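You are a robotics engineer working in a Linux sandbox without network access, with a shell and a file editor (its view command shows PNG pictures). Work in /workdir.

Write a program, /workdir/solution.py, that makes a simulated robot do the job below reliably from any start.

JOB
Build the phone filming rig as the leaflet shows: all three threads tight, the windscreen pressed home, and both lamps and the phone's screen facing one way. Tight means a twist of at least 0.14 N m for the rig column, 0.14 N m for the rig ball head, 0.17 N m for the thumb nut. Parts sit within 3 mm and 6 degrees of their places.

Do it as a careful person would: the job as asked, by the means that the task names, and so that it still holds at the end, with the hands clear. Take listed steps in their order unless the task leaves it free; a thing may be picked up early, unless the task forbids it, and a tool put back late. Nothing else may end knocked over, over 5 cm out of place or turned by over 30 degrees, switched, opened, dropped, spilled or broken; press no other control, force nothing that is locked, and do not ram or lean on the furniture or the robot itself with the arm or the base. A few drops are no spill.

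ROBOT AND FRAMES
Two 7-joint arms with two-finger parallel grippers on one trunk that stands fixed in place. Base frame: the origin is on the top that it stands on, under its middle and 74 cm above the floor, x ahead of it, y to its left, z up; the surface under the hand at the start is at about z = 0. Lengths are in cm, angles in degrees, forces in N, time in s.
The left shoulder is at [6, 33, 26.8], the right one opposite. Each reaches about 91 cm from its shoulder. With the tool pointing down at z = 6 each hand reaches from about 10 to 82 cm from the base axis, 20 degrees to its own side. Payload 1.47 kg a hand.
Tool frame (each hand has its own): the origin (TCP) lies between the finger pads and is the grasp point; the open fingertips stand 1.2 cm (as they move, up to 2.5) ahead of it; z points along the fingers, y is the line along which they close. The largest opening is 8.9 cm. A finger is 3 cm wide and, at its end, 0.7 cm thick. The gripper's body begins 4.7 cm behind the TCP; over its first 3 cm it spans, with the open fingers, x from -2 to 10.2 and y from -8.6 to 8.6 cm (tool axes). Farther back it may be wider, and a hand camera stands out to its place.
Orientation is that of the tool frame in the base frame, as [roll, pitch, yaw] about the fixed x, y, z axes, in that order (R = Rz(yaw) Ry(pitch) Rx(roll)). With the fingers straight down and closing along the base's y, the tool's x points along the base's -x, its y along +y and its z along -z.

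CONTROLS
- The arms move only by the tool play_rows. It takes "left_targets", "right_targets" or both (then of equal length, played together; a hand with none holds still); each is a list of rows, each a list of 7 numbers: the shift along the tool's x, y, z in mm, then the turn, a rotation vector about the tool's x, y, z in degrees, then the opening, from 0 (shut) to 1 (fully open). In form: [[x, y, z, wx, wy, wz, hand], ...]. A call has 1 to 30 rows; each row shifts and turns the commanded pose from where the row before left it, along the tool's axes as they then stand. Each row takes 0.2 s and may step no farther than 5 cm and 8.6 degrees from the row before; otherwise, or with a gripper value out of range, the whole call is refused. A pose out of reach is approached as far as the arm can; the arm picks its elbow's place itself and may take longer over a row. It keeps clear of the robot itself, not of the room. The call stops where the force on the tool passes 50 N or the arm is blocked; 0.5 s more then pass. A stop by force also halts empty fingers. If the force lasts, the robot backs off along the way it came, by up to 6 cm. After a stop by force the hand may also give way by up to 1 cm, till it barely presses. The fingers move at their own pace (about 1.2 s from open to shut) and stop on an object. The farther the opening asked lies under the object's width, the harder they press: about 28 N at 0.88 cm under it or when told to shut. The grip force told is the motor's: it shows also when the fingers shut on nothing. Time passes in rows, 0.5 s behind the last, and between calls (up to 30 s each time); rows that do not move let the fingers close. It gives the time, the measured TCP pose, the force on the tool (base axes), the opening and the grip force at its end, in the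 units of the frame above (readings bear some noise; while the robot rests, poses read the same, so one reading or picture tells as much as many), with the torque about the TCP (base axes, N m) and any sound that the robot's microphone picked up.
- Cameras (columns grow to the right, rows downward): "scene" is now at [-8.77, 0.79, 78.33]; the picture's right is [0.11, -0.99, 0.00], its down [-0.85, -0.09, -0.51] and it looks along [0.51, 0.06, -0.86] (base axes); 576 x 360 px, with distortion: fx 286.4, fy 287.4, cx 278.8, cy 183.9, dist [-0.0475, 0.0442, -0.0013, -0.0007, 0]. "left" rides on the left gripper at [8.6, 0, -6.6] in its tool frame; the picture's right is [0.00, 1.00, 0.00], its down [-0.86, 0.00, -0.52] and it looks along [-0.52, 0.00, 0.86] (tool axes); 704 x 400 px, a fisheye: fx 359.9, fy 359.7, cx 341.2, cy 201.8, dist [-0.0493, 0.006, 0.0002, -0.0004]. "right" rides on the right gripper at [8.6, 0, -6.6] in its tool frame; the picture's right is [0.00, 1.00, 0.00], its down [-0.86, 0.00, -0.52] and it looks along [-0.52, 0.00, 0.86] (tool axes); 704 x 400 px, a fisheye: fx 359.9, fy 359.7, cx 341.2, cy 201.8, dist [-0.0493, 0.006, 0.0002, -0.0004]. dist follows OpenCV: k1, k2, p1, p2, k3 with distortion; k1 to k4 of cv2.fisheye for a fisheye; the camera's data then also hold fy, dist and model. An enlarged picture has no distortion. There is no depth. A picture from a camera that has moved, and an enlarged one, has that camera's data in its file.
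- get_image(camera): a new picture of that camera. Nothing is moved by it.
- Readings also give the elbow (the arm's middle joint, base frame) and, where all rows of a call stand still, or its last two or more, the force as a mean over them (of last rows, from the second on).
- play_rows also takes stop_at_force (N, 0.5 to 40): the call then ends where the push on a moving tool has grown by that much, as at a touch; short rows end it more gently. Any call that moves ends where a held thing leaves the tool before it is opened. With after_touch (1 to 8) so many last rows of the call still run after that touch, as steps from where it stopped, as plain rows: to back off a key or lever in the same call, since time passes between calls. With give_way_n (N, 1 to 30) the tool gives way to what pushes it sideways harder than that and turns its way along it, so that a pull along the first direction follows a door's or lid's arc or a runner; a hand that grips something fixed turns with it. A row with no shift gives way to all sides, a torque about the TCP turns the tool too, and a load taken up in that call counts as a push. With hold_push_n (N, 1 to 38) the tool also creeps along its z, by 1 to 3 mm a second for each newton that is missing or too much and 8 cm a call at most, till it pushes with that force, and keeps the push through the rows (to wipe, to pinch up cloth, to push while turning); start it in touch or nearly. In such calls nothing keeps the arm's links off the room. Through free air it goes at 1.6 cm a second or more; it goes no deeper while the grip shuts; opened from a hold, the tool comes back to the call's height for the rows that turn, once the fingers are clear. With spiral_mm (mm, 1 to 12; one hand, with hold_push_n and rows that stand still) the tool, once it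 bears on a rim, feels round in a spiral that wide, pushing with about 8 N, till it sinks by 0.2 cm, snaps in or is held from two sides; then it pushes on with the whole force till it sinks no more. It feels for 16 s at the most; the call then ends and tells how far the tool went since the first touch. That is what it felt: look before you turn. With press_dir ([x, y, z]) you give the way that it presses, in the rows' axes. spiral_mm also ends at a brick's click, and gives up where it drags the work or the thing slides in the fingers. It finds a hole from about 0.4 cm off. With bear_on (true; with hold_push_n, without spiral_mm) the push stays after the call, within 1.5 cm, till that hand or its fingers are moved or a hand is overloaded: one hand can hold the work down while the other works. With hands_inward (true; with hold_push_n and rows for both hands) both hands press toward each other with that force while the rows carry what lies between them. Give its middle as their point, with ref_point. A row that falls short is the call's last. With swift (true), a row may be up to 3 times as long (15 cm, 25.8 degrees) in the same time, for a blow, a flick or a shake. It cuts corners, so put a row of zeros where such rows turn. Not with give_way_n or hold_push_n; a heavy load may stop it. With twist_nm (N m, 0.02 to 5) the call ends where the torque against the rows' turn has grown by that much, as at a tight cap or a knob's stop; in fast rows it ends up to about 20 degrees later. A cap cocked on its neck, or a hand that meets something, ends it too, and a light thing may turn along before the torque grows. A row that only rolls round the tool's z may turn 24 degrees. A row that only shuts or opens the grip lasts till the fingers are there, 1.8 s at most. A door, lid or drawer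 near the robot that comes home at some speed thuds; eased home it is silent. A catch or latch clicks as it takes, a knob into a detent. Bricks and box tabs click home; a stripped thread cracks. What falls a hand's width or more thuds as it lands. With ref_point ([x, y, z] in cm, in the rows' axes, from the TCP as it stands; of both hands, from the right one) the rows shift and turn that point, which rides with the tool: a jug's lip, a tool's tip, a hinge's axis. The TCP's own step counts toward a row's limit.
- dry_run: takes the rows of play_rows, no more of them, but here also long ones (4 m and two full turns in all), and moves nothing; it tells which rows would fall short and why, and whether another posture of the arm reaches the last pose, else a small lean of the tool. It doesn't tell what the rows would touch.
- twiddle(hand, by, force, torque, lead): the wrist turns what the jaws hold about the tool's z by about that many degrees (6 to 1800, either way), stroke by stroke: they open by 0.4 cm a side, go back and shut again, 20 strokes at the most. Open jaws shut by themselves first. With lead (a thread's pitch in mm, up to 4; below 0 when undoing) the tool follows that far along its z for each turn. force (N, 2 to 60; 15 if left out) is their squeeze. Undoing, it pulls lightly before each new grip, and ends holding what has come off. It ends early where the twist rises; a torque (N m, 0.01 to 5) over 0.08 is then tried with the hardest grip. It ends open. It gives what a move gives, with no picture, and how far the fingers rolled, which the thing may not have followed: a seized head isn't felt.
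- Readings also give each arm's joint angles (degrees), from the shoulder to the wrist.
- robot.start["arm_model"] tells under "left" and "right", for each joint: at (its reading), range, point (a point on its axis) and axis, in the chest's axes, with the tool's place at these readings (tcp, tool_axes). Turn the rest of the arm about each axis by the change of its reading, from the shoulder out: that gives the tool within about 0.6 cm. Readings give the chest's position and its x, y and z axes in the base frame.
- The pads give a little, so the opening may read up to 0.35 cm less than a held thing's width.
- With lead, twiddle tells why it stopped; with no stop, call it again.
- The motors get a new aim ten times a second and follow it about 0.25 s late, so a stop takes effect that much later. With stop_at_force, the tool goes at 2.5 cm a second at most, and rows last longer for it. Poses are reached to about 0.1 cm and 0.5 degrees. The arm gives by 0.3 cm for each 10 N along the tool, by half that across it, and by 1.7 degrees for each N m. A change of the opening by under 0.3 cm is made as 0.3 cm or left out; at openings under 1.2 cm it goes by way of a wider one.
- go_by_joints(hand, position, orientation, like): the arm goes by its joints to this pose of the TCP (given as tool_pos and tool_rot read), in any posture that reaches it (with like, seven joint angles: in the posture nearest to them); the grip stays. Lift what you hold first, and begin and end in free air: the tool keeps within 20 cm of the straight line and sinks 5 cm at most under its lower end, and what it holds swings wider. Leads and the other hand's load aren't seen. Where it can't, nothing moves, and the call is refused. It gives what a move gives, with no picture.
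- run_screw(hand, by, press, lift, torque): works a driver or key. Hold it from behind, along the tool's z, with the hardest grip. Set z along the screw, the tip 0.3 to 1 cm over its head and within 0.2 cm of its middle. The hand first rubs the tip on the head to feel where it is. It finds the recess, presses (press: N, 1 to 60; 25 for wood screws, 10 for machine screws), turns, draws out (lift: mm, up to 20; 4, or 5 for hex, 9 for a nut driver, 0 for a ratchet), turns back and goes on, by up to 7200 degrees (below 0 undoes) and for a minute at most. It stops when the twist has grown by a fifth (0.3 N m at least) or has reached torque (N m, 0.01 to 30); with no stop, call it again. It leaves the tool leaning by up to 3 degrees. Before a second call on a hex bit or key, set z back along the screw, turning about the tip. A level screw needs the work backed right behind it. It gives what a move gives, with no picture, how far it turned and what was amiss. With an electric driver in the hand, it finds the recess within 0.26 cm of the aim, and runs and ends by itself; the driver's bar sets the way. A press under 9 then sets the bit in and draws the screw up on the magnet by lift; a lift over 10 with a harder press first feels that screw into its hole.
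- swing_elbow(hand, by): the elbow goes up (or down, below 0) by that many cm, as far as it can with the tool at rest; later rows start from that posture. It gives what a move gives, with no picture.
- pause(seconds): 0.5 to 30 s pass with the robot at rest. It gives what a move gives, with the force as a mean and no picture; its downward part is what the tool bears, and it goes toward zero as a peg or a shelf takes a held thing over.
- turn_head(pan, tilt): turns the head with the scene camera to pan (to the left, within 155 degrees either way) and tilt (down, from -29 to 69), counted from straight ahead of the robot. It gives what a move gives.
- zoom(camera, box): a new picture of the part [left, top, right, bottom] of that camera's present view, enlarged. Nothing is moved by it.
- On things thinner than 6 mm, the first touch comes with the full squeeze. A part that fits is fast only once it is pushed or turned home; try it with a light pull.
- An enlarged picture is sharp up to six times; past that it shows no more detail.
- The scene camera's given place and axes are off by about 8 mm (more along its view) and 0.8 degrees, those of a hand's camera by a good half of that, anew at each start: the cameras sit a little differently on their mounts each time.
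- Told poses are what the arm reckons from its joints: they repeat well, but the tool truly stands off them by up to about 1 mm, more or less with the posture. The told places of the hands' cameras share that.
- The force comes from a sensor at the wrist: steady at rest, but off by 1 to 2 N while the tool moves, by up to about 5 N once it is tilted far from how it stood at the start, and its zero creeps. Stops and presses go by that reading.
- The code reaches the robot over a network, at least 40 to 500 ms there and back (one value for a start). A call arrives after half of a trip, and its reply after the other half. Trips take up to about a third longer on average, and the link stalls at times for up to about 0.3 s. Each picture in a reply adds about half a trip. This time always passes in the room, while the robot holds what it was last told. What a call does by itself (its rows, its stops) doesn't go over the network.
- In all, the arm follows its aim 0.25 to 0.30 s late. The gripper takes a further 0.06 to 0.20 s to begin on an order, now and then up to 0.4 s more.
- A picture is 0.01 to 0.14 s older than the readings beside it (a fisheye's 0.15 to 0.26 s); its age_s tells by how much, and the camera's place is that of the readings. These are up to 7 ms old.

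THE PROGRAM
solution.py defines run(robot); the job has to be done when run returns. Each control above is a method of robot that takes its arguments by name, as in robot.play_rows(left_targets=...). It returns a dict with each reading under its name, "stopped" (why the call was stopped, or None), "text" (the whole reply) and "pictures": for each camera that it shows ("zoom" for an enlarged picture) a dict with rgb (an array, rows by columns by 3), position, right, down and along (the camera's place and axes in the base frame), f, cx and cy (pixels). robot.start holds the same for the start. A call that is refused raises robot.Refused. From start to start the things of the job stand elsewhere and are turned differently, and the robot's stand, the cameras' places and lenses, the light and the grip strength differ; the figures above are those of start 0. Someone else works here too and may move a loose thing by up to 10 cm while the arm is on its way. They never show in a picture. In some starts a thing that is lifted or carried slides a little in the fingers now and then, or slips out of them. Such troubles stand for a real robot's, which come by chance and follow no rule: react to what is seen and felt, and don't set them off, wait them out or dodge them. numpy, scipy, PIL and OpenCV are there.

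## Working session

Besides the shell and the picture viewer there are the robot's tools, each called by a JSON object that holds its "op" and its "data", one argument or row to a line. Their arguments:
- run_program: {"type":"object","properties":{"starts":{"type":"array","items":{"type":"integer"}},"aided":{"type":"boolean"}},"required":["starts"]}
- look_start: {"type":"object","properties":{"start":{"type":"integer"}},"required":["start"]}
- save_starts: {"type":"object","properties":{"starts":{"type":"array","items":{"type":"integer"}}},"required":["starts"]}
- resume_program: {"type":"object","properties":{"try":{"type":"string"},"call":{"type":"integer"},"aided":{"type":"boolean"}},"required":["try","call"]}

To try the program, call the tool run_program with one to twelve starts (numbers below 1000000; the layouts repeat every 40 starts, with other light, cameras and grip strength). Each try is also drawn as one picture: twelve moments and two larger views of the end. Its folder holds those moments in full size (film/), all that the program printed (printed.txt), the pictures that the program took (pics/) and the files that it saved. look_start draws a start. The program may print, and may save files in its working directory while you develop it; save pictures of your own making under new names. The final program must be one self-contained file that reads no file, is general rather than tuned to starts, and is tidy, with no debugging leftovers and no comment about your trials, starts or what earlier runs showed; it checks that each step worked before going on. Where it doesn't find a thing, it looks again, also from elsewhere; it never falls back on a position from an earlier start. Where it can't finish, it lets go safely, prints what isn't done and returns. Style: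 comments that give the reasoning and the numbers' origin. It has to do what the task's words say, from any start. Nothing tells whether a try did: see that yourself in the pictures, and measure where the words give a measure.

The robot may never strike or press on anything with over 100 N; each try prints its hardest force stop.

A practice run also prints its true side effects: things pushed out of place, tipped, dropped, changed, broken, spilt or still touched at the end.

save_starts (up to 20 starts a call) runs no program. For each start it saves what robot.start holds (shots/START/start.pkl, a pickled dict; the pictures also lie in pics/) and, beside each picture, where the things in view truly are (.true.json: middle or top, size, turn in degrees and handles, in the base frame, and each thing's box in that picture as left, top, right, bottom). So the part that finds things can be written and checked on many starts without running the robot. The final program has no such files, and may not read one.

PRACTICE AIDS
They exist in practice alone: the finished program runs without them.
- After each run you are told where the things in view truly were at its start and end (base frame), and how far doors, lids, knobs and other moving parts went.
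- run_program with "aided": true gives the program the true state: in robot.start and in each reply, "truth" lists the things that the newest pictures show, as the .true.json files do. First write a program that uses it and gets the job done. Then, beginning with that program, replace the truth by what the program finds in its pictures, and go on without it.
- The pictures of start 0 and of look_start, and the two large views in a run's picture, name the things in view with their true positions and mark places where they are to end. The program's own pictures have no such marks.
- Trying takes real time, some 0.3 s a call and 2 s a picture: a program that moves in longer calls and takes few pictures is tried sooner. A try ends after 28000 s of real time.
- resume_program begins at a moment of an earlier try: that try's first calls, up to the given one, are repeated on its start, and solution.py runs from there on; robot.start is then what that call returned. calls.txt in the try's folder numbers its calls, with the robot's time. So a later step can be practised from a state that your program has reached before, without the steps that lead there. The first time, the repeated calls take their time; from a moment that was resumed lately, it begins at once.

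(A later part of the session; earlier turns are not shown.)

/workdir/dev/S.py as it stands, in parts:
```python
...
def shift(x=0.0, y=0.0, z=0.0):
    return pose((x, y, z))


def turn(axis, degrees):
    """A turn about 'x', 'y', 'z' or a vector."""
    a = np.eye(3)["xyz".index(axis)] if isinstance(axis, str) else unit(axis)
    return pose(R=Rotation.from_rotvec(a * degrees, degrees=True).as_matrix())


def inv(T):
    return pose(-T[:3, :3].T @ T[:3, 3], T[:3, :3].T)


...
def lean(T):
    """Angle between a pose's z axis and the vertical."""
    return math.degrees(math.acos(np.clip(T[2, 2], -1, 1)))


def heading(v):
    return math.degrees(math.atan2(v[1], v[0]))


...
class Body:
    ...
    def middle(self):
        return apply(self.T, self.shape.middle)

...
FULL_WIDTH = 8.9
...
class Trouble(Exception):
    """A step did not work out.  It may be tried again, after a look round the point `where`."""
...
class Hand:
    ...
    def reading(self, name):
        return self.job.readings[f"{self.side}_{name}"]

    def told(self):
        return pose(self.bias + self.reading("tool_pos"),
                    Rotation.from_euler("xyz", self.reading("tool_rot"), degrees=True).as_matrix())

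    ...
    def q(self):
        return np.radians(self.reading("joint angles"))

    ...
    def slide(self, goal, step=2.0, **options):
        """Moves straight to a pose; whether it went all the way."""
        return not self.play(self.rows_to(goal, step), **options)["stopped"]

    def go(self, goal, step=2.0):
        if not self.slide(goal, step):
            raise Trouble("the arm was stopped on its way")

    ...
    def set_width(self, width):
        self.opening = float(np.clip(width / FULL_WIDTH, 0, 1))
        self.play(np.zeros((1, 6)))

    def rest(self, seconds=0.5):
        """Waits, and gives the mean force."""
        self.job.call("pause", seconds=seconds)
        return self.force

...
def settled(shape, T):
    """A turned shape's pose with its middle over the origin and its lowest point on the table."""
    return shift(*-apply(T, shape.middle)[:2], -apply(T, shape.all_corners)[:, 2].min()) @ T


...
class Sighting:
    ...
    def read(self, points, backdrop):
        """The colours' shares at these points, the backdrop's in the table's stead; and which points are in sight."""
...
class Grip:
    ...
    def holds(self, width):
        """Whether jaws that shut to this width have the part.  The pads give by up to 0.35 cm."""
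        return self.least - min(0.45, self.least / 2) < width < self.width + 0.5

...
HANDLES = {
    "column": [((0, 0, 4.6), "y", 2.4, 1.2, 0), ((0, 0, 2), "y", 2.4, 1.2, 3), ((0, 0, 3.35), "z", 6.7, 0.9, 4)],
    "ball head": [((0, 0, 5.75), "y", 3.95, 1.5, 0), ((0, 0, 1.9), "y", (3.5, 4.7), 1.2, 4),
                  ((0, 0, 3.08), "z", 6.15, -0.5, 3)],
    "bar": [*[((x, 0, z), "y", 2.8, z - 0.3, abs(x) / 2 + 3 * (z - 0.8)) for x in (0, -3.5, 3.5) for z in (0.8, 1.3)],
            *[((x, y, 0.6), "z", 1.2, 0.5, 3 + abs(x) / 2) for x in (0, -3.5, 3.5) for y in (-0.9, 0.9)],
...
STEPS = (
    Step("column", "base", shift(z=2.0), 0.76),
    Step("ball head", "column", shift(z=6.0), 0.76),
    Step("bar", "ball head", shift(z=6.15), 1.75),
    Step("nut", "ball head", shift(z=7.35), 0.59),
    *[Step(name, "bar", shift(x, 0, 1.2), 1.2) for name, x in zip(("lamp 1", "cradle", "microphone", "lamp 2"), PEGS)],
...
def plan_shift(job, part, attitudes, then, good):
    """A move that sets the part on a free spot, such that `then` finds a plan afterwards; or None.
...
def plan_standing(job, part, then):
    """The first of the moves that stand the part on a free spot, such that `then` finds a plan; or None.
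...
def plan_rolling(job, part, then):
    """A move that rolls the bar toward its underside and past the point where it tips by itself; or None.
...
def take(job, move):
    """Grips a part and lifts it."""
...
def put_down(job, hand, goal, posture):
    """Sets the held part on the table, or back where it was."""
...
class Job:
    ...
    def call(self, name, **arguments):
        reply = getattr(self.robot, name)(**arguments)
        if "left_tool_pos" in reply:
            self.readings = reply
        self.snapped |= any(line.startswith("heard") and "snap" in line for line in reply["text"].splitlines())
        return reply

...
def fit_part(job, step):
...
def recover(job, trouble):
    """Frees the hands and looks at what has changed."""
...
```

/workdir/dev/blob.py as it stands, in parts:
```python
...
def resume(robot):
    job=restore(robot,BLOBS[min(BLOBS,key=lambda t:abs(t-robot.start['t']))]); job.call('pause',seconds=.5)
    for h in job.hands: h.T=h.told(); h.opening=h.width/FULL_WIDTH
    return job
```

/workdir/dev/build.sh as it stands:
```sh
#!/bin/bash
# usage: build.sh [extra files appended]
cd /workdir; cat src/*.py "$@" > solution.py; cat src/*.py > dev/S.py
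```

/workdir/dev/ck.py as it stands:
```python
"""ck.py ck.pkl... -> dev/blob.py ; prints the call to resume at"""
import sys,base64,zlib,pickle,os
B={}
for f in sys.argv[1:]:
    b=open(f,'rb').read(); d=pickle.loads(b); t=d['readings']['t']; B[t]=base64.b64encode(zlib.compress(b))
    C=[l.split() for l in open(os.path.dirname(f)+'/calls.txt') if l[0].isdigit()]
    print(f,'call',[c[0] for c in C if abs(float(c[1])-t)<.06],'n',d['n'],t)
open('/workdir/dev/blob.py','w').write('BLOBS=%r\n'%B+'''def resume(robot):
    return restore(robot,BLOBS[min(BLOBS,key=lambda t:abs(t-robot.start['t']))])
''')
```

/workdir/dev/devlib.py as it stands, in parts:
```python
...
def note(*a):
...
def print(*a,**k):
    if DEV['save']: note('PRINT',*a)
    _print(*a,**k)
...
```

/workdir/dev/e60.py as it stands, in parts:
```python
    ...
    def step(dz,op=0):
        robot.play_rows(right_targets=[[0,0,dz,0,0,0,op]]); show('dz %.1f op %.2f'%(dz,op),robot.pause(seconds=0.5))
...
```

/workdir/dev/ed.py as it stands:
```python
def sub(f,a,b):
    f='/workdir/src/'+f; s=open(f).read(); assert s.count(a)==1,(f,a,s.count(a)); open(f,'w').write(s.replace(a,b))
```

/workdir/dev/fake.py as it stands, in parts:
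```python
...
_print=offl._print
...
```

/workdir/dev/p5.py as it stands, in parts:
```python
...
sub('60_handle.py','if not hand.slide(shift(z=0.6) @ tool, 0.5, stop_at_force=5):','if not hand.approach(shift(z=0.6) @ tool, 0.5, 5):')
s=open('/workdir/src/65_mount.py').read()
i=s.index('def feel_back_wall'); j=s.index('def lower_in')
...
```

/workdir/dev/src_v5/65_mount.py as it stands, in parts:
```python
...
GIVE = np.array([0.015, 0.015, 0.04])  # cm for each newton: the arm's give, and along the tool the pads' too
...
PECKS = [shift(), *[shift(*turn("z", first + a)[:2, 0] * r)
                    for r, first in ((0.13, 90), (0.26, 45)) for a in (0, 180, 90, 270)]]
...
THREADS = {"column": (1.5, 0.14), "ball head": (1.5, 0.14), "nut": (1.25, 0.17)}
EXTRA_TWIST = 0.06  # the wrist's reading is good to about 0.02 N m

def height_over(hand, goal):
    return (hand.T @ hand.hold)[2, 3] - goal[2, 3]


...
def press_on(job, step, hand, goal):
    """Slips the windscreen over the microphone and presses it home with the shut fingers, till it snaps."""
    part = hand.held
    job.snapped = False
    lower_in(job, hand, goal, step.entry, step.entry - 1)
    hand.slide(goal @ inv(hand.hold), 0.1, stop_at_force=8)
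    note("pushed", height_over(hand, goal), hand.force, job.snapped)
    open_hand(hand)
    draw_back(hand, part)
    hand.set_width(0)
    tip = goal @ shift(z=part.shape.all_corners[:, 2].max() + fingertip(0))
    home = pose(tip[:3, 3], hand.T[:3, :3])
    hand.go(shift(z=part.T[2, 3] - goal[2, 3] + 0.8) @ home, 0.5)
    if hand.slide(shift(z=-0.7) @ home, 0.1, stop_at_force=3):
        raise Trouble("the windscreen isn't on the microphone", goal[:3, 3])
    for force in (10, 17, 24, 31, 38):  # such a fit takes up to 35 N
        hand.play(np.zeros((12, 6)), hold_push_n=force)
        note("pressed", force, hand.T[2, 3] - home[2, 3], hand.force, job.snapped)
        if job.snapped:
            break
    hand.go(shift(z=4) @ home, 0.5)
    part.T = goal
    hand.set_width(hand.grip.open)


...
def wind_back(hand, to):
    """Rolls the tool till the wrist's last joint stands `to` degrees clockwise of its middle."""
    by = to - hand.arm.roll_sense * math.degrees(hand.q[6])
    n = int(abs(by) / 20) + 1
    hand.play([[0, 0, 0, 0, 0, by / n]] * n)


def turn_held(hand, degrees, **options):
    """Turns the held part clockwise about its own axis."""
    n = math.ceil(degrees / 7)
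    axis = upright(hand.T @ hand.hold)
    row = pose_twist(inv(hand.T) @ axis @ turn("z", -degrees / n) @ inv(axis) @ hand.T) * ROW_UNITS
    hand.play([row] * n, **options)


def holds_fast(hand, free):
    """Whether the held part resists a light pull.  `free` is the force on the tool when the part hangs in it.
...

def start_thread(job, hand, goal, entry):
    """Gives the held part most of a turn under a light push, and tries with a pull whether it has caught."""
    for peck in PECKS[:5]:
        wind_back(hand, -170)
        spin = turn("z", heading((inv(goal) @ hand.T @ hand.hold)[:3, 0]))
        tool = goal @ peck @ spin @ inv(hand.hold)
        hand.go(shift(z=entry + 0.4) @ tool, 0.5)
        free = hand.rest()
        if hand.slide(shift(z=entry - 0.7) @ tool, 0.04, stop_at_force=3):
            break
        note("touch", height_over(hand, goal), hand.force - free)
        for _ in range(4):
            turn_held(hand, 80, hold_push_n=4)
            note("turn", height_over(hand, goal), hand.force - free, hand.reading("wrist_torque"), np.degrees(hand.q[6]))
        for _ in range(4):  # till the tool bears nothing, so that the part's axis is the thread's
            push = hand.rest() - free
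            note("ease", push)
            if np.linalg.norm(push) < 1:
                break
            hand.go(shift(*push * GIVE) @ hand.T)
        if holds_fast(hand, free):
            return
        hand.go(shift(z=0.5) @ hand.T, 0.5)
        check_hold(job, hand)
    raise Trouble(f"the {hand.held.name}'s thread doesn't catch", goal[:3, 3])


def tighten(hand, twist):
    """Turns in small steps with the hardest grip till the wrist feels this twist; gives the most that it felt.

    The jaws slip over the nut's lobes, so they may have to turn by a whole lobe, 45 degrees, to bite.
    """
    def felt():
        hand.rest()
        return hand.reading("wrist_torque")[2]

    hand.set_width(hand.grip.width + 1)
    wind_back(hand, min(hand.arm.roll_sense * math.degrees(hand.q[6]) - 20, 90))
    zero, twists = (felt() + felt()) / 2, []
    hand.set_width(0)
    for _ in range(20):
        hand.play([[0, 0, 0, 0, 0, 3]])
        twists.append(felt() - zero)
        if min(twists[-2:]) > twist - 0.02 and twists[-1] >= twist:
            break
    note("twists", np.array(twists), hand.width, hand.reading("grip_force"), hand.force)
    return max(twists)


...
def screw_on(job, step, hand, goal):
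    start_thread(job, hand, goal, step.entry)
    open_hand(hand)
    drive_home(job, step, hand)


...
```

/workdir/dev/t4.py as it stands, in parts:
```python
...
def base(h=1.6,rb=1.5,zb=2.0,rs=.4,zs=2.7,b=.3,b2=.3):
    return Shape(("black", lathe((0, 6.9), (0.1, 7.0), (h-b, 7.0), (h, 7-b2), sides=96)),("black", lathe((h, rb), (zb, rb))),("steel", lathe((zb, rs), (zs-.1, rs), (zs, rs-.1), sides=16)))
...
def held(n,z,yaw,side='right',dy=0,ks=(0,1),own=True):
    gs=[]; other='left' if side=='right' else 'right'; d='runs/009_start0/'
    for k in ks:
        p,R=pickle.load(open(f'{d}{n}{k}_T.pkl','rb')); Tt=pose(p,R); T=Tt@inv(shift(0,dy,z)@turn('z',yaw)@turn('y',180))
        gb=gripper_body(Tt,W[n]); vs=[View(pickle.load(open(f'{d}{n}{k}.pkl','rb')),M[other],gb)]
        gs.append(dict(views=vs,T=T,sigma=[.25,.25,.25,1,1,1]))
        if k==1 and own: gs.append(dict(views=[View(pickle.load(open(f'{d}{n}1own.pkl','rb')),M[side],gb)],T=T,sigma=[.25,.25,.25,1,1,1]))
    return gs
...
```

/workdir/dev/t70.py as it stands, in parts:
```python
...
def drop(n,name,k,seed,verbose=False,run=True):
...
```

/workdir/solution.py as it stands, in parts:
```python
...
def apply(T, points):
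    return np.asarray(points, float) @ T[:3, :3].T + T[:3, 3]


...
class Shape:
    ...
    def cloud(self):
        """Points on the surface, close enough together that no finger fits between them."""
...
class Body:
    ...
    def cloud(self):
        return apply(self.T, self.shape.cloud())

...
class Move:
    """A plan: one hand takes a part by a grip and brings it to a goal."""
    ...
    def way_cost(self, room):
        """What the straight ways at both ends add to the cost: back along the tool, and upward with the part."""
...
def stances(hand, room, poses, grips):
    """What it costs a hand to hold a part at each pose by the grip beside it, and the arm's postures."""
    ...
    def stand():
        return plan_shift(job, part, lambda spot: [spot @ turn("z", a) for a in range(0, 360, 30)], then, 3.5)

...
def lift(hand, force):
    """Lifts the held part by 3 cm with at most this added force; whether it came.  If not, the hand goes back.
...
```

```bash
cd /workdir && awk '/checkpoint ball head/{c++} c==0' runs/052_start6039/log.txt | cut -c1-200 | grep -v search | head -70; awk '/checkpoint ball head/{c++} c==2' runs/052_start6039/log.txt | cut -c1-200 | head -60; cat src/40_calib.py; grep -E "column|nut" /tmp/th.txt | awk '{print $2,$6}' | sort | uniq -c | tr '\n' ';'
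```

```text
[34 41] furniture 0.81 [69. 22.]
[34 41] furniture 0.92 [37.5 16. ]
[34 41] furniture 0.67 [ 41.5 -18.5]
[61 80] calibrated left 8 [-0.22 -0.44 -1.5 ] [ 0.07 -0.15 -0.27] [37.5 15.51] 1.87
[88 119] calibrated right 8 [ 0.26 -0. -0.57] [-0.2 -0.19 -0.34] [37.63 15.46] 0.97
[88 119] furniture 0.84 [69.61 23.47]
[88 119] furniture 0.94 [37.57 15.53]
[88 119] furniture 0.71 [ 41.61 -19.08]
[88 119] checkpoint column
[88 119] SHIFT column left 2.12 [50.5 5.5]
[95 145] measure column 1 q0.98 n256 [-0.18 -0.05 0.03 -0.24 0.43 -0.07] 0.98
[99 151] measure column 2 q0.96 n440 [ 0. 0.01 -0.01 -0.07 -0.04 -0.05] 0.94
[103 156] width 2.40 22.80 [-0.7 -0.5 0.8]
[105 157] hold column q0.98 n123 [-0.03 0.03 -0.07 0.02 -0. 0.05] None 2.40
[111 165] hold column q1.00 n123 [ 0.01 -0. -0.01 0. 0.06 -0.02] -0.03 2.40
[115 172] put down [0.04 0.08 0.01] [-0.9 1. -0.1]
[119 176] measure column 1 q0.94 n187 [-0.03 -0.02 -0.02 -0.02 0.23 -0.67] 0.94
[119 176] FIT column right 0.04 2.40 [[ 41. 34. 0. 99. 0. 47. 11.] [ 57. 30. -0. 101. 0. 48. -3.]]
[126 191] measure column 1 q0.93 n205 [ 0.1 -0.28 0.15 0.19 -0.13 -0. ] 0.93
[130 197] measure column 2 q0.94 n418 [ 0.01 -0.01 -0. -0.05 -0.14 -0. ] 0.95
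[134 202] width 2.36 22.60 [-0.2 -0.4 -0.1]
[136 203] hold column q0.92 n148 [ 0.03 0.01 0.03 -0.09 0.13 -0.03] None 2.36
[143 210] measure base 2 q0.99 n603 [ 0.06 -0.07 0.01 0.01 0. 0. ] 0.99
[146 212] hold column q0.96 n102 [ 0.01 -0. -0.01 -0. 0.01 -0. ] -0.01 2.36
[151 221] touch 0.63 [-0.6 -0.6 -0.8]
[152 224] turn 0.61 [-2.2 -4.4 5.7] [-0.04, 0.03, 0.02] -83.40
[153 227] turn 0.58 [-2.9 -4. 4.8] [-0.08, 0.25, 0.03] -8.60
[154 230] turn 0.55 [-3.6 -4.8 5.1] [0.02, 0.01, 0.03] 65.20
[155 233] turn 0.53 [-0.9 -2.6 3.4] [-0.11, 0.05, 0.02] 139.30
[156 234] ease [-1.1 -2.7 3.6]
[158 236] ease [ 0.1 -0.5 0.8]
[160 238] pull 2.20
[165 315] stopped: the twist at the wrist rose to the torque asked for
[165 315] twiddle ['fingers rolled: 1110.0', 'strokes: 8', 'stopped: the twist at the wrist rose to the torque asked for'] 0.53
[182 331] twists [0.18 0.12 0.14 0.22 0.18 0.22] 2.36 23.00 [ 0.2 -1.2 -0.1]
[184 335] PRINT The column is tight at 0.21 N m.
[186 336] measure column 1 q0.81 n146 [ 0.06 -0.01 0.16 -0.32 -0.8 0.08] 0.81
[372 613] checkpoint ball head
[372 613] FIT ball head left 0.06 3.95 [[ -2. 3. -0. 143. 0. 33. -2.] [ 29. -14. -0. 146. -0. 48. -1.]]
[376 620] measure ball head 1 q0.99 n247 [ 0.06 0.09 0.05 -0.09 0.13 -0. ] 0.99
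[379 625] measure ball head 2 q0.98 n528 [ 0.01 -0. -0.01 0.02 -0.03 0. ] 0.96
[383 630] width 3.96 22.40 [-0.6 -0.5 0.2]
[385 631] hold ball head q0.98 n231 [-0.13 0.03 0.03 0.46 0.42 -0.03] None 3.96
[393 640] measure column 2 q0.94 n813 [ 0.05 0.05 0.04 -0. -0. 0. ] 0.94
[397 644] hold ball head q0.96 n177 [-0.05 -0.01 0.08 -0.32 -0.06 -0.01] 0.10 3.96
[402 652] touch 0.86 [ 0.3 -0.2 1.5]
[403 656] turn 0.86 [-0.5 -0.3 1.6] [0.04, -0.01, 0.0] 86.30
[404 658] turn 0.90 [-1.3 -0.9 3.9] [0.04, 0.07, 0.01] 8.90
[405 662] turn 0.88 [-0.3 1.1 3.5] [0.17, 0.05, 0.01] -67.30
[406 664] turn 0.88 [0.4 0.9 3.7] [0.16, -0.05, 0.01] -144.30
[407 666] ease [0.1 0.6 3.8]
[409 667] ease [-0.2 -0.1 0.1]
[411 669] pull 0.00
[413 672] pull 0.00
[415 674] pull -0.40
[417 676] pull -0.60
[420 678] hold ball head q0.93 n213 [ 0. 0.02 0.04 -0.48 8.52 0.02] 0.10 3.92
[425 688] touch 0.64 [-0.4 0. 0.9]
[426 691] turn 0.57 [5.2 1.7 2.8] [0.19, 0.09, 0.06] 71.20
[427 694] turn 0.55 [ 5.3 -4.3 1.9] [-0.04, -0.1, 0.02] 2.80
[428 697] turn 0.53 [-0.8 -7. 1.9] [0.1, 0.13, 0.02] -66.20
[429 700] turn 0.49 [-2.9 -0.1 2.4] [0.04, 0.0, 0.02] -145.90
[430 701] ease [-2.6 -0.1 2.4]
[432 703] ease [-2.1 -1.2 -0.1]
[434 704] ease [-2.4 -1.3 0. ]
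[436 706] ease [-2.2 -1.2 0. ]
[439 709] pull 7.20
[444 792] stopped: the twist at the wrist rose to the torque asked for
[444 792] twiddle ['fingers rolled: 1101.0', 'strokes: 8', 'stopped: the twist at the wrist rose to the torque asked for'] 0.62
[451 800] twists [0.24] 3.96 23.00 [-0.1 0.1 0.8]
[453 803] PRINT The ball head is tight at 0.24 N m.
[455 804] measure ball head 1 q0.99 n187 [-0.03 -0.04 0.15 0.03 0.15 0.21] 0.99
[455 804] checkpoint bar
[455 804] SHIFT windscreen left 3.90 [52.63 31.49]
[460 821] measure windscreen 1 q1.00 n186 [-0.07 0.02 0.03 -0.25 0.04 -0.83] 1.00
[464 826] measure windscreen 2 q1.00 n366 [ 0. -0.01 0.02 0.04 -0.25 -0.09] 1.00
[468 831] width 2.08 22.30 [0.1 0.1 1.7]
[470 832] hold windscreen q1.00 n76 [-0.01 0.02 0.05 -0.08 0.27 0.2 ] None 2.08
[475 839] hold windscreen q1.00 n74 [ 0.16 0.01 -0.01 -0.08 0.02 -0.18] 0.04 2.04
[479 846] put down [0.01 0.12 0.14] [-0.2 -0.7 0.3]
[483 851] measure windscreen 1 q1.00 n180 [-0.11 0.37 0.05 -0.17 0.38 0.23] 1.00
[483 851] SHIFT windscreen left 3.35 [49.5 48.5]
[488 861] measure windscreen 1 q1.00 n187 [-0.14 -0.1 -0.07 -0.4 -0.02 0.06] 1.00
[494 872] measure windscreen 2 q1.00 n341 [-0. 0. 0.02 0.08 -0.32 -0.28] 1.00
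[498 877] width 2.08 22.70 [-0.6 -1.2 2.4]
[500 878] hold windscreen q1.00 n60 [ 0.03 0.03 -0.06 0.54 0.2 -0.98] None 2.04
[505 886] hold windscreen q1.00 n61 [ 0.08 0.01 -0.06 0.25 0.12 -0.07] -0.06 2.04
[509 892] put down [0.07 0.17 0.2 ] [-1.3 0.3 0. ]
[513 897] measure windscreen 1 q1.00 n155 [ 0.12 0.09 -0.02 -0.16 0.19 0.3 ] 1.00
[513 897] FIT bar left 2.55 2.80 [[-44. -11. 0. 170. 0. 21. -82.] [ 29. -17. 0. 144. 0. 52. -64.]]
[518 906] measure bar 1 q0.96 n239 [0.09 0.06 0.12 0.03 0.05 0.04] 0.96
[521 910] measure bar 2 q0.97 n525 [ 0.01 0.01 0.02 0.14 -0.15 0.01] 0.99
[525 914] width 2.81 22.80 [-0.6 -0.2 0.3]
[527 915] hold bar q0.97 n195 [-0.11 0.02 0.13 -0.11 -1.09 -0.09] None 2.81
[536 926] measure ball head 2 q0.81 n523 [-0.03 -0.05 -0.02 -0.02 0. -0. ] 0.80
[540 930] hold bar q0.96 n196 [-0.12 0. 0.12 0.01 0.08 0.02] 0.17 2.81
[547 944] stop 0.02 [-0.4 -0.1 -0.3]


def calibrate(hand, base, others):
    """Finds how the hand's camera sits on its mount, and with it the base's place.

    The base's disc is seen from two heights and three sides.  Only the true mount puts it at one
    and the same place, flat on the table, in all of these pictures.
    """
    middle = np.array([0, 0, 1.0])
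    outward, seen = heading(base.T[:3, 3] - hand.arm.shoulder), []
    for x, y, z, yaw in ((0, 0, 24, -120), (0, 0, 24, 0), (0, 0, 24, 120), (0, 0, 13, 120), (0, 0, 13, 0),
                         (0, 0, 13, -120), (-6, 6, 17, 0), (0, -6, 17, 0)):
        try:
            hand.travel(shift(*base.T[:2, 3], z) @ turn("z", outward) @ shift(x, y) @ turn("z", yaw) @ DOWN)
        except Trouble:
            continue
        view = hand.look(apply(base.T, base.shape.all_corners), 1.5)
        fit = Fit([view], base, others, base.T, [0.9, 0.9, 0.7, 1, 1, 0.001])
        if fit.quality > 0.6:
            T = inv(view.told) @ fit.T
            seen.append((view.told, apply(T, middle), T[:3, 2]))
    if len(seen) < 4:
        raise Trouble("the base can't be seen well enough")

    def misfit(x):
        # Each term over its spread: 0.3 mm and 0.3 degrees for a picture, 4 to 8 mm and 0.45 degrees for the mount.
        cameras = [(told @ twist_pose(x[:6]), point, normal) for told, point, normal in seen]
        return np.concatenate([(apply(T, point) - middle - [*x[6:], 0]) / 0.03 for T, point, _ in cameras]
                              + [(T[:3, :3] @ normal)[:2] / 0.005 for T, _, normal in cameras]
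                              + [x[:3] / [0.4, 0.4, 0.8], x[3:6] / 0.008])

    x = least_squares(misfit, [0] * 6 + list(base.T[:2, 3]), loss="soft_l1", f_scale=2).x
    hand.mount, base.T = twist_pose(x[:6]), shift(*x[6:])
    note("calibrated", hand.side, len(seen), x[:3], np.degrees(x[3:6]), x[6:], abs(misfit(x)).max())
      2 column 0.56;      4 column 0.57;      5 column 0.58;      5 column 0.59;      6 column 0.60;      5 column 0.61;      8 column 0.62;      5 column 0.63;      5 column 0.64;      3 column 0.65;      3 column 0.66;      2 column 0.68;      1 column 0.88;      1 nut 0.54;      3 nut 0.57;      5 nut 0.58;      2 nut 0.59;      8 nut 0.60;      2 nut 0.61;      4 nut 0.62;      4 nut 0.63;      4 nut 0.64;      1 nut 0.65;      1 nut 0.66;      4 nut 0.67;      5 nut 0.68;      2 nut 0.69;      1 nut 0.70;      2 nut 0.72;      1 nut 0.83;      1 nut 0.90;
```

```bash
cd /workdir/dev && python - <<'EOF'
from ed import sub
s=open('../src/65_mount.py').read()
a=s[s.index('def start_thread'):s.index('def tighten')]
b='''def find_mouth(hand, goal, free):
    """Sets the held part on its stud where it sinks deepest.  If it were turned on the rim, it would tip in the jaws."""
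    heights = []

    def touch(peck):
        tool = goal @ peck @ inv(hand.hold)
        if (hand.slide(shift(z=max(heights, default=MOUTH) + 0.35) @ tool, 0.2, stop_at_force=3)
                and hand.slide(tool, 0.04, stop_at_force=3)):
            raise Trouble(f"the {hand.held.name} doesn't meet its stud", goal[:3, 3])
        note("touch", height_over(hand, goal), hand.force - free)
        return height_over(hand, goal)

    # After a miss the height as such isn't trusted, but only how it differs from spot to spot.
    low_enough = 0 if hand.held.failed else MOUTH
    for peck in PECKS:
        heights.append(touch(peck))
        if heights[-1] < max(low_enough, max(heights) - 0.12) or holds_fast(hand, free):
            return
        if heights[-1] > min(heights) + 0.12:
            break
    touch(PECKS[np.argmin(heights)])


def start_thread(hand, goal):
    """Gives the held part most of a turn under a light push, and tries with a pull whether it has caught."""
    wind_back(hand, -170)
    goal = goal @ turn("z", heading((inv(goal) @ hand.T @ hand.hold)[:3, 0]))
    hand.go(shift(z=MOUTH + 1.5) @ goal @ inv(hand.hold), 0.5)  # clear of the stud, also if it hangs lower than it seems
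    free = hand.rest()
    find_mouth(hand, goal, free)
    for _ in range(4):
        turn_held(hand, 80, hold_push_n=4)
        note("turn", height_over(hand, goal), hand.force - free, hand.reading("wrist_torque"), np.degrees(hand.q[6]))
    for _ in range(4):  # till the tool bears nothing, so that the part's axis is the thread's
        push = hand.rest() - free
        note("ease", push)
        if np.linalg.norm(push) < 1:
            break
        hand.go(shift(*push * GIVE) @ hand.T)
    if not holds_fast(hand, free):  # it may have tipped by now, so it is put back and gripped anew
        raise Trouble(f"the {hand.held.name}'s thread doesn't catch", goal[:3, 3])


'''
sub('65_mount.py',a,b)
sub('65_mount.py','''EXTRA_TWIST = 0.06''','''MOUTH = 0.75  # the threads take hold 5.5 to 7 mm over their seats; on its stud's rim a part stands 2 mm higher
EXTRA_TWIST = 0.06''')
sub('65_mount.py','start_thread(job, hand, goal, step.entry)','start_thread(hand, goal)')
sub('65_mount.py','''    hand.set_width(0)
    for _ in range(20):''','''    hand.set_width(0)
    if not hand.grip.holds(hand.width):
        return 0
    for _ in range(20):''')
EOF
cat e60.py e61.py e62.py; python ck.py ../runs/052_start6039/ck_column.pkl ../runs/052_start6039/ck_ballhead.pkl ../runs/052_start6039/ck_bar.pkl ../runs/052_start6039/ck_nut.pkl
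```

```text
import numpy as np
def run(robot):
    s=robot.start
    def show(tag,r):
        print(tag,'t',r.get('t'),*[(k,r['right_'+k]) for k in('tool_pos','tool_rot','ft_force','wrist_torque','width','grip_force')],'J7',r['right_joint angles'][6],r.get('stopped'))
    show('start',s); print(s['text'])
    print('left',s['left_tool_pos'],s['left_width'])
    def step(dz,op=0):
        robot.play_rows(right_targets=[[0,0,dz,0,0,0,op]]); show('dz %.1f op %.2f'%(dz,op),robot.pause(seconds=0.5))
    for dz in (-1,-1,-1,1,1,1,1,1,1,1,1,-1,-1): step(dz)
    step(0,0.65)

# test of the retry on the stud: each thread is broken off once, in one of three ways
MODES={}
_start_thread=start_thread; _tighten=tighten; _drive=drive_home; _command=Hand.command
def start_thread(job,hand,goal,entry):
    part=hand.held; m=MODES.get(part.name)
    if m=='tip':
        MODES.pop(part.name); tool=goal@turn('z',heading((inv(goal)@hand.T@hand.hold)[:3,0]))@inv(hand.hold)
        hand.go(shift(z=entry+0.4)@tool,0.5); hand.slide(shift(z=entry-0.7)@tool,0.04,stop_at_force=3)
        open_hand(hand); draw_back(hand,part); raise Trouble('left on the tip on purpose',part.middle())
    _start_thread(job,hand,goal,entry)
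    if m=='held':
        MODES.pop(part.name); raise Trouble('broken off on purpose',goal[:3,3])
SHORT=[False]
def command(s,name,expected=None,**kw):
    if name=='twiddle' and SHORT[0]:
        kw['by']=100; r=dict(_command(s,name,expected,**kw)); r['stopped']='dev'; return r
    return _command(s,name,expected,**kw)
Hand.command=command
def drive_home(job,step,hand):
    SHORT[0]=MODES.pop(step.part,None)=='short'; note('drive_home',step.part,job.parts[step.part].T[:3,3]-place_of(job,step)[:3,3],lean(job.parts[step.part].T))
    _drive(job,step,hand)
_run=run
def run(robot):
    k=int(abs(sum(robot.start['left_tool_pos'])+sum(robot.start['right_tool_pos']))*100)%3
    ways=['held','short','tip']
    for i,n in enumerate(THREADS): MODES[n]=ways[(i+k)%3]
    print('modes',MODES); _run(robot)

# test of lift(): each thread is broken off once while the hand is already pulling at it
LEFT=dict(zip(THREADS,(0.3,0.4,0.0)))
_start_thread=start_thread
def start_thread(job,hand,goal,entry):
    name=hand.held.name; _start_thread(job,hand,goal,entry)
    if name in LEFT:
        up=LEFT.pop(name)
        if up: hand.go(shift(z=up)@hand.T,0.1)
        note('pulling',hand.rest()); raise Trouble('broken off on purpose',goal[:3,3])
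../runs/052_start6039/ck_column.pkl call ['87'] n 88 118.6
../runs/052_start6039/ck_ballhead.pkl call ['371'] n 372 613.2
../runs/052_start6039/ck_bar.pkl call ['454', '455'] n 455 804.2
../runs/052_start6039/ck_nut.pkl call ['550'] n 551 948.4
```

```bash
cd /workdir/dev && cat > e72.py <<'EOF'

def run(robot):
    job=resume(robot); job.call('pause',seconds=.5)
    for h in job.hands: h.T=h.told(); h.opening=h.width/FULL_WIDTH
    step=STEPS[1]
    for i in range(3):
        try: fit_part(job,step); job.done.append(step.part); break
        except Trouble as t: print(t); recover(job,t)
    bar=job.parts['bar']; keep=HANDLES['bar']
    _lift=lift
    def lift2(hand,force):
        note('before',hand.rest(),hand.reading('wrist_torque')); ok=_lift(hand,force); note('after',hand.rest(1),hand.reading('wrist_torque')); return ok
    globals()['lift']=lift2
    for x,goal in ((10.5,'flat'),(10.5,'side'),(10.5,'flat2')):
        HANDLES['bar']=[((s*x,0,.8),'y',2.8,.5,5) for s in(1,-1)]+[((s*x,y,.6),'z',1.2,.5,8) for s in(1,-1) for y in(-.9,.9)]
        class A: cost=0
        if goal=='side': m=plan_shift(job,bar,lambda spot:[spot@turn('z',a)@settled(bar.shape,turn('x',90)) for a in range(0,360,20)],lambda:A,16)
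        elif goal=='flat2' and lean(bar.T)>40: m=plan_rolling(job,bar,lambda:A)
        else: m=plan_standing(job,bar,lambda:A)
        note('PLAN',goal,m and (m.hand.side,m.cost,m.grip.width,m.grip.T[:3,3]))
        if not m: continue
        job.move=m
        try: take(job,m); put_down(job,m.hand,m.goal,m.q[1])
        except Trouble as t: print(t); recover(job,t)
        note('now',lean(bar.T),bar.middle())
EOF
cd .. && bash dev/build.sh dev/devlib.py dev/blob.py dev/e72.py
```

```text
(no output)
```

{"op": "resume_program", "data": {
  "try": "052_start6039",
  "call": 371
}}

```text
start 6039: the program ran to its end; ended at 893 s after 161 calls; force stops 0; side effects: none; picture: runs/053_start6039/film.png
truly, at the start (base frame, cm): cross bar middle [25.2, 51.6, 1.2], turned -38.0 degrees; video lamp middle [54.5, -6.1, 3.4], turned 83.0 degrees; white lamp filter middle [37.0, -19.0, 4.8], turned -90.0 degrees; video lamp middle [11.5, -2.6, 3.4], turned -173.0 degrees; orange lamp filter middle [41.0, -19.0, 4.8], turned -90.0 degrees; phone cradle middle [18.5, -5.0, 3.5], turned -92.0 degrees; teal phone middle [45.5, -19.0, 8.0], turned -90.0 degrees; rig microphone middle [26.7, 17.2, 3.8], turned -10.0 degrees; rig column middle [49.8, 7.0, 1.2], turned -57.0 degrees; rig ball head middle [38.7, 28.8, 1.9], turned 48.0 degrees; thumb nut middle [15.7, 10.6, 1.1], turned -171.0 degrees; foam windscreen middle [23.3, 3.1, 1.7], turned -167.0 degrees; weighted rig base middle [37.5, 15.5, 1.4], turned -90.0 degrees; leaflet middle [69.5, 23.3, 13.3], turned -93.0 degrees
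truly, at the end (base frame, cm): cross bar middle [33.6, 45.1, 1.2], turned 30.0 degrees; video lamp middle [54.5, -6.1, 3.4], turned 83.0 degrees; white lamp filter middle [37.0, -19.0, 4.8], turned -90.0 degrees; video lamp middle [11.5, -2.6, 3.4], turned -173.0 degrees; orange lamp filter middle [41.0, -19.0, 4.8], turned -90.0 degrees; phone cradle middle [18.5, -5.0, 3.5], turned -92.0 degrees; teal phone middle [45.5, -19.0, 8.0], turned -90.0 degrees; rig microphone middle [26.7, 17.2, 3.8], turned -10.0 degrees; rig column middle [37.5, 15.5, 5.4], turned 175.0 degrees; rig ball head middle [37.5, 16.0, 12.0], turned 88.0 degrees; thumb nut middle [15.7, 10.6, 1.1], turned -171.0 degrees; foam windscreen middle [23.3, 3.1, 1.7], turned -167.0 degrees; weighted rig base middle [37.5, 15.5, 1.4], turned -90.0 degrees; leaflet middle [69.5, 23.3, 13.3], turned -93.0 degrees
The ball head is tight at 0.20 N m.
```

```bash
cd /workdir && cp dev/final_v5.py solution.py; cut -c1-200 runs/053*/log.txt | grep -v review
```

```text
[373 614] FIT ball head left 0.06 3.95 [[ -2. 3. -0. 143. 0. 33. -2.] [ 29. -14. -0. 146. -0. 48. -1.]]
[377 621] measure ball head 1 q0.99 n247 [ 0.08 0.07 0.06 -0.07 0.09 -0. ] 0.99
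[380 626] measure ball head 2 q0.98 n528 [-0.01 0.02 0.03 -0.08 0. 0. ] 0.97
[384 631] width 3.96 22.80 [-0.2 -0.5 0.7]
[386 632] hold ball head q0.96 n224 [-0.06 0.01 0.1 -0.05 0.14 0.05] None 3.96
[394 641] measure column 2 q0.90 n812 [ 0.07 0.03 0.05 -0. -0. -0. ] 0.94
[398 644] hold ball head q0.93 n174 [-0.05 0. 0.09 -0.07 0.2 -0.01] 0.11 3.96
[404 653] touch 1.11 [0.1 0.1 1.6]
[406 655] pull 0.10
[408 657] pull 0.00
[410 659] pull 0.00
[412 662] pull 0.30
[415 667] touch 1.10 [0.1 0.1 1.6]
[417 669] pull 0.20
[419 671] pull -0.20
[421 673] pull -0.20
[423 675] pull 0.10
[426 680] touch 1.10 [0.2 0.1 1.1]
[428 683] pull -0.20
[430 685] pull 0.00
[432 687] pull 0.00
[434 689] pull -0.30
[437 695] touch 1.12 [-0.3 0.2 1.2]
[439 697] pull -0.20
[441 699] pull 0.20
[443 701] pull 0.00
[445 703] pull -0.10
[448 709] touch 0.93 [-1.9 0.6 0.8]
[449 712] turn 0.87 [3.2 3.3 3.9] [0.11, 0.17, 0.02] 85.40
[450 715] turn 0.86 [ 3.2 -1. 4.1] [0.0, -0.03, 0.03] 8.60
[451 718] turn 0.83 [ 0.7 -3.2 1.9] [-0.13, 0.04, 0.02] -69.20
[452 721] turn 0.78 [-3.9 1.4 4.5] [0.05, -0.02, 0.02] -146.10
[453 722] ease [-4.1 1.6 4.5]
[455 724] ease [ 0.7 -2.2 -1.9]
[457 725] ease [-0.1 -0.5 0.8]
[459 727] pull 5.10
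[464 808] stopped: the twist at the wrist rose to the torque asked for
[464 808] twiddle ['fingers rolled: 1101.0', 'strokes: 8', 'stopped: the twist at the wrist rose to the torque asked for'] 0.67
[471 816] twists [0.2] 3.92 22.90 [-0.6 -0.5 1.1]
[473 820] PRINT The ball head is tight at 0.20 N m.
[475 821] measure ball head 1 q1.00 n186 [-0.01 0.02 0.12 0.01 0.09 0.04] 1.00
[475 821] PLAN flat ('left', np.float64(5.546178533168857), np.float64(2.8), array([11.55493892, -0. , 3.06264761]))
[480 828] measure bar 1 q0.97 n254 [ 0.14 0.07 0.11 -0.09 0.17 -0.06] 0.97
[484 833] measure bar 2 q0.97 n593 [-0.02 0. -0.02 0.04 -0.1 0.03] 0.97
[488 838] width 2.81 22.80 [ 0.4 -0.3 0.2]
[490 839] hold bar q0.97 n274 [ 0.01 0.02 -0.03 0.13 -0.03 0.14] None 2.81
[491 840] before [ 0. -0.6 0.4] [0.05, 0.04, -0.02]
[493 844] after [ 0.4 -0.7 -0.8] [0.02, -0.01, -0.03]
[496 846] hold bar q0.72 n121 [ 0.02 0.08 0.35 -0.61 11.87 -0.52] -0.03 2.81
[500 854] put down [ 0.08 0.02 -0.08] [-0.2 0.5 0. ]
[504 858] measure bar 1 q0.99 n339 [-0.17 0.11 0.05 0.09 0.27 -0.89] 0.99
[504 858] now 0.28 [33.33 45.11 1.25]
[504 858] PLAN side None
[504 858] PLAN flat2 ('left', np.float64(5.01100769312689), np.float64(2.8), array([10.49338841, 0. , 2.75144732]))
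[509 865] measure bar 1 q0.98 n146 [ 0.05 -0.11 0.05 -0.06 -0.04 -0.05] 0.98
[513 870] measure bar 2 q0.94 n375 [-0.1 0.01 -0.05 -0.29 -0.17 0.02] 0.92
[517 874] width 2.81 22.70 [-0.1 -0.3 0.3]
[519 875] hold bar q0.94 n141 [-0.05 0.02 0.01 -0.01 -0.04 0.22] None 2.81
[520 876] before [ 0.4 -0.1 0.9] [-0.03, 0.21, 0.0]
[522 880] after [-0.1 -0.6 -1.6] [0.19, -0.15, 0.01]
[525 882] hold bar q0.96 n144 [-0.01 -0.01 -0.01 0.37 0.13 -0.17] 0.04 2.81
[529 889] put down [0.05 0.04 0.14] [ 0. 0.2 -1.6]
[533 893] measure bar 1 q0.93 n259 [-0.03 -0.03 -0.09 -0.12 0.19 -0.1 ] 0.93
[533 893] now 0.22 [33.47 44.97 1.11]
```

```bash
cd /workdir && md5sum solution.py dev/final_v5.py && diff -r src dev/src_v5 | head -5
cd dev && cat > t72.py <<'EOF'
from t70 import *
CASES=[l.split() for l in sum([open(f).read().splitlines() for f in sys.argv[1:]],[]) if 'FAIL' in l]
for w in CASES:
    i=[x in('beside','on') for x in w].index(True); n,name,k,seed=int(w[0]),' '.join(w[1:i-2]),int(w[i-2]),int(w[i-1])
    job,step=drop(n,name,k,seed,run=False); p=job.parts[name]
    if lean(p.T)>125 and p.kind not in('bar','nut'): continue
    o=[]
    for offer in (grips_for,presses_on):
        G=offer(p); 
        for h in job.hands:
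            room=h.room(without=[p],planning=True); c,q=stances(h,room,[p.T]*len(G),G); ok=[i for i in np.argsort(c) if np.isfinite(c[i])]
            w2=sum(np.isfinite(Move(p,h,G[i],p.T,0,(q[i],q[i])).way_cost(room)) for i in ok[:12])
            o.append('%d/%d/%d'%(w2,len(ok),len(G)))
    bar=job.parts['bar']; base=job.parts['base']
    rel=apply(inv(bar.T if bar.fitted else base.T),p.middle())
    offl._print(n,name,k,seed,w[i],'lean %d'%lean(p.T),'rel',rel[:2].round(1),'h%.1f'%np.ptp(p.cloud()[:,2]),'grips',o[:2],'presses',o[2:],flush=True)
EOF
timeout 550 python t72.py /tmp/a1.txt /tmp/a2.txt /tmp/b1.txt /tmp/b2.txt
```

```text
68385516d40e4019a28d2410da4f81f9  solution.py
68385516d40e4019a28d2410da4f81f9  dev/final_v5.py
diff -r src/65_mount.py dev/src_v5/65_mount.py
11d10
< MOUTH = 0.75  # the threads take hold 5.5 to 7 mm over their seats; on its stud's rim a part stands 2 mm higher
145,168c144
< def find_mouth(hand, goal, free):
39 bar 3 7 on lean 176 rel [-1.5 -5.8] h4.0 grips ['0/0/72', '0/0/72'] presses ['8/17/84', '6/11/84']
15 bar 0 1 on lean 0 rel [ 3.7 -0.5] h2.4 grips ['0/0/68', '0/0/68'] presses ['0/0/84', '11/15/84']
15 bar 3 7 on lean 175 rel [-0.8 -3.1] h4.8 grips ['0/0/72', '0/0/72'] presses ['1/1/84', '1/1/84']
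39 nut 0 1 on lean 43 rel [-6.6 -1.8] h2.7 grips ['0/1/44', '0/0/44'] presses ['1/5/84', '0/0/84']
39 nut 2 4 beside lean 180 rel [9.4 1. ] h2.1 grips ['0/0/72', '0/0/72'] presses ['3/4/84', '3/4/84']
39 nut 2 5 on lean 173 rel [-1.   6.3] h2.2 grips ['11/13/264', '7/8/264'] presses ['12/21/84', '9/11/84']
39 microphone 1 3 on lean 93 rel [-6.1 -0.6] h2.8 grips ['0/0/16', '0/0/16'] presses ['2/2/84', '0/2/84']
1 nut 0 1 on lean 0 rel [-2.6 -2.1] h2.1 grips ['0/0/264', '0/0/264'] presses ['0/0/84', '0/1/84']
1 nut 1 2 beside lean 90 rel [-9.   1.1] h2.3 grips ['0/0/20', '0/0/20'] presses ['3/4/84', '2/3/84']
1 nut 1 3 on lean 81 rel [ 0.5 -3.3] h2.4 grips ['0/0/44', '0/0/44'] presses ['1/1/84', '1/1/84']
1 microphone 0 1 on lean 0 rel [-2.3 -2.4] h7.6 grips ['0/0/44', '0/0/44'] presses ['0/0/84', '0/0/84']
1 microphone 1 3 on lean 93 rel [ 0.3 -3.8] h2.7 grips ['0/0/16', '0/0/16'] presses ['1/1/84', '1/1/84']
39 lamp 1 1 3 on lean 90 rel [-6.2  0.5] h3.1 grips ['0/0/18', '0/0/18'] presses ['3/3/84', '0/2/84']
39 cradle 0 1 on lean 23 rel [-7.2  1.9] h8.6 grips ['0/3/60', '0/0/60'] presses ['4/6/84', '2/4/84']
39 cradle 1 3 on lean 94 rel [-6.1 -0.4] h2.8 grips ['0/0/32', '0/0/32'] presses ['2/2/84', '0/2/84']
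1 lamp 1 0 1 on lean 0 rel [-6.1 -6.6] h6.7 grips ['0/1/44', '0/1/44'] presses ['6/25/84', '7/27/84']
1 lamp 1 2 5 on lean 97 rel [-4.7  4.7] h5.1 grips ['0/0/22', '0/0/22'] presses ['9/15/84', '8/13/84']
1 cradle 0 1 on lean 0 rel [-6.1 -6.4] h7.0 grips ['0/1/44', '0/1/44'] presses ['5/17/84', '4/15/84']
1 cradle 2 4 beside lean 97 rel [12.1 -2.3] h2.8 grips ['0/0/22', '0/0/22'] presses ['1/2/84', '1/2/84']
1 cradle 2 5 on lean 103 rel [-5.4  4.3] h4.8 grips ['0/0/22', '0/0/22'] presses ['9/11/84', '8/9/84']
1 phone 1 2 beside lean 89 rel [14.9 -2.7] h0.9 grips ['0/0/18', '0/0/18'] presses ['1/3/84', '2/4/84']
1 white filter 0 1 on lean 94 rel [6.  7.6] h1.6 grips ['0/0/22', '0/0/22'] presses ['8/14/84', '11/21/84']
1 white filter 2 4 beside lean 89 rel [11.5 -1.7] h0.0 grips ['0/0/22', '0/0/22'] presses ['0/1/84', '0/1/84']
8 white filter 2 5 on lean 98 rel [-10.3   1.4] h1.6 grips ['0/0/22', '0/0/22'] presses ['5/6/84', '3/6/84']
15 lamp 1 0 1 on lean 37 rel [6.5 1.1] h8.3 grips ['0/0/44', '0/1/44'] presses ['0/0/84', '4/6/84']
15 cradle 0 1 on lean 0 rel [6.3 0.9] h7.0 grips ['0/0/44', '0/0/44'] presses ['0/0/84', '4/4/84']
15 cradle 1 3 on lean 90 rel [6.5 2.1] h4.5 grips ['0/0/22', '0/1/22'] presses ['0/0/84', '3/3/84']
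```

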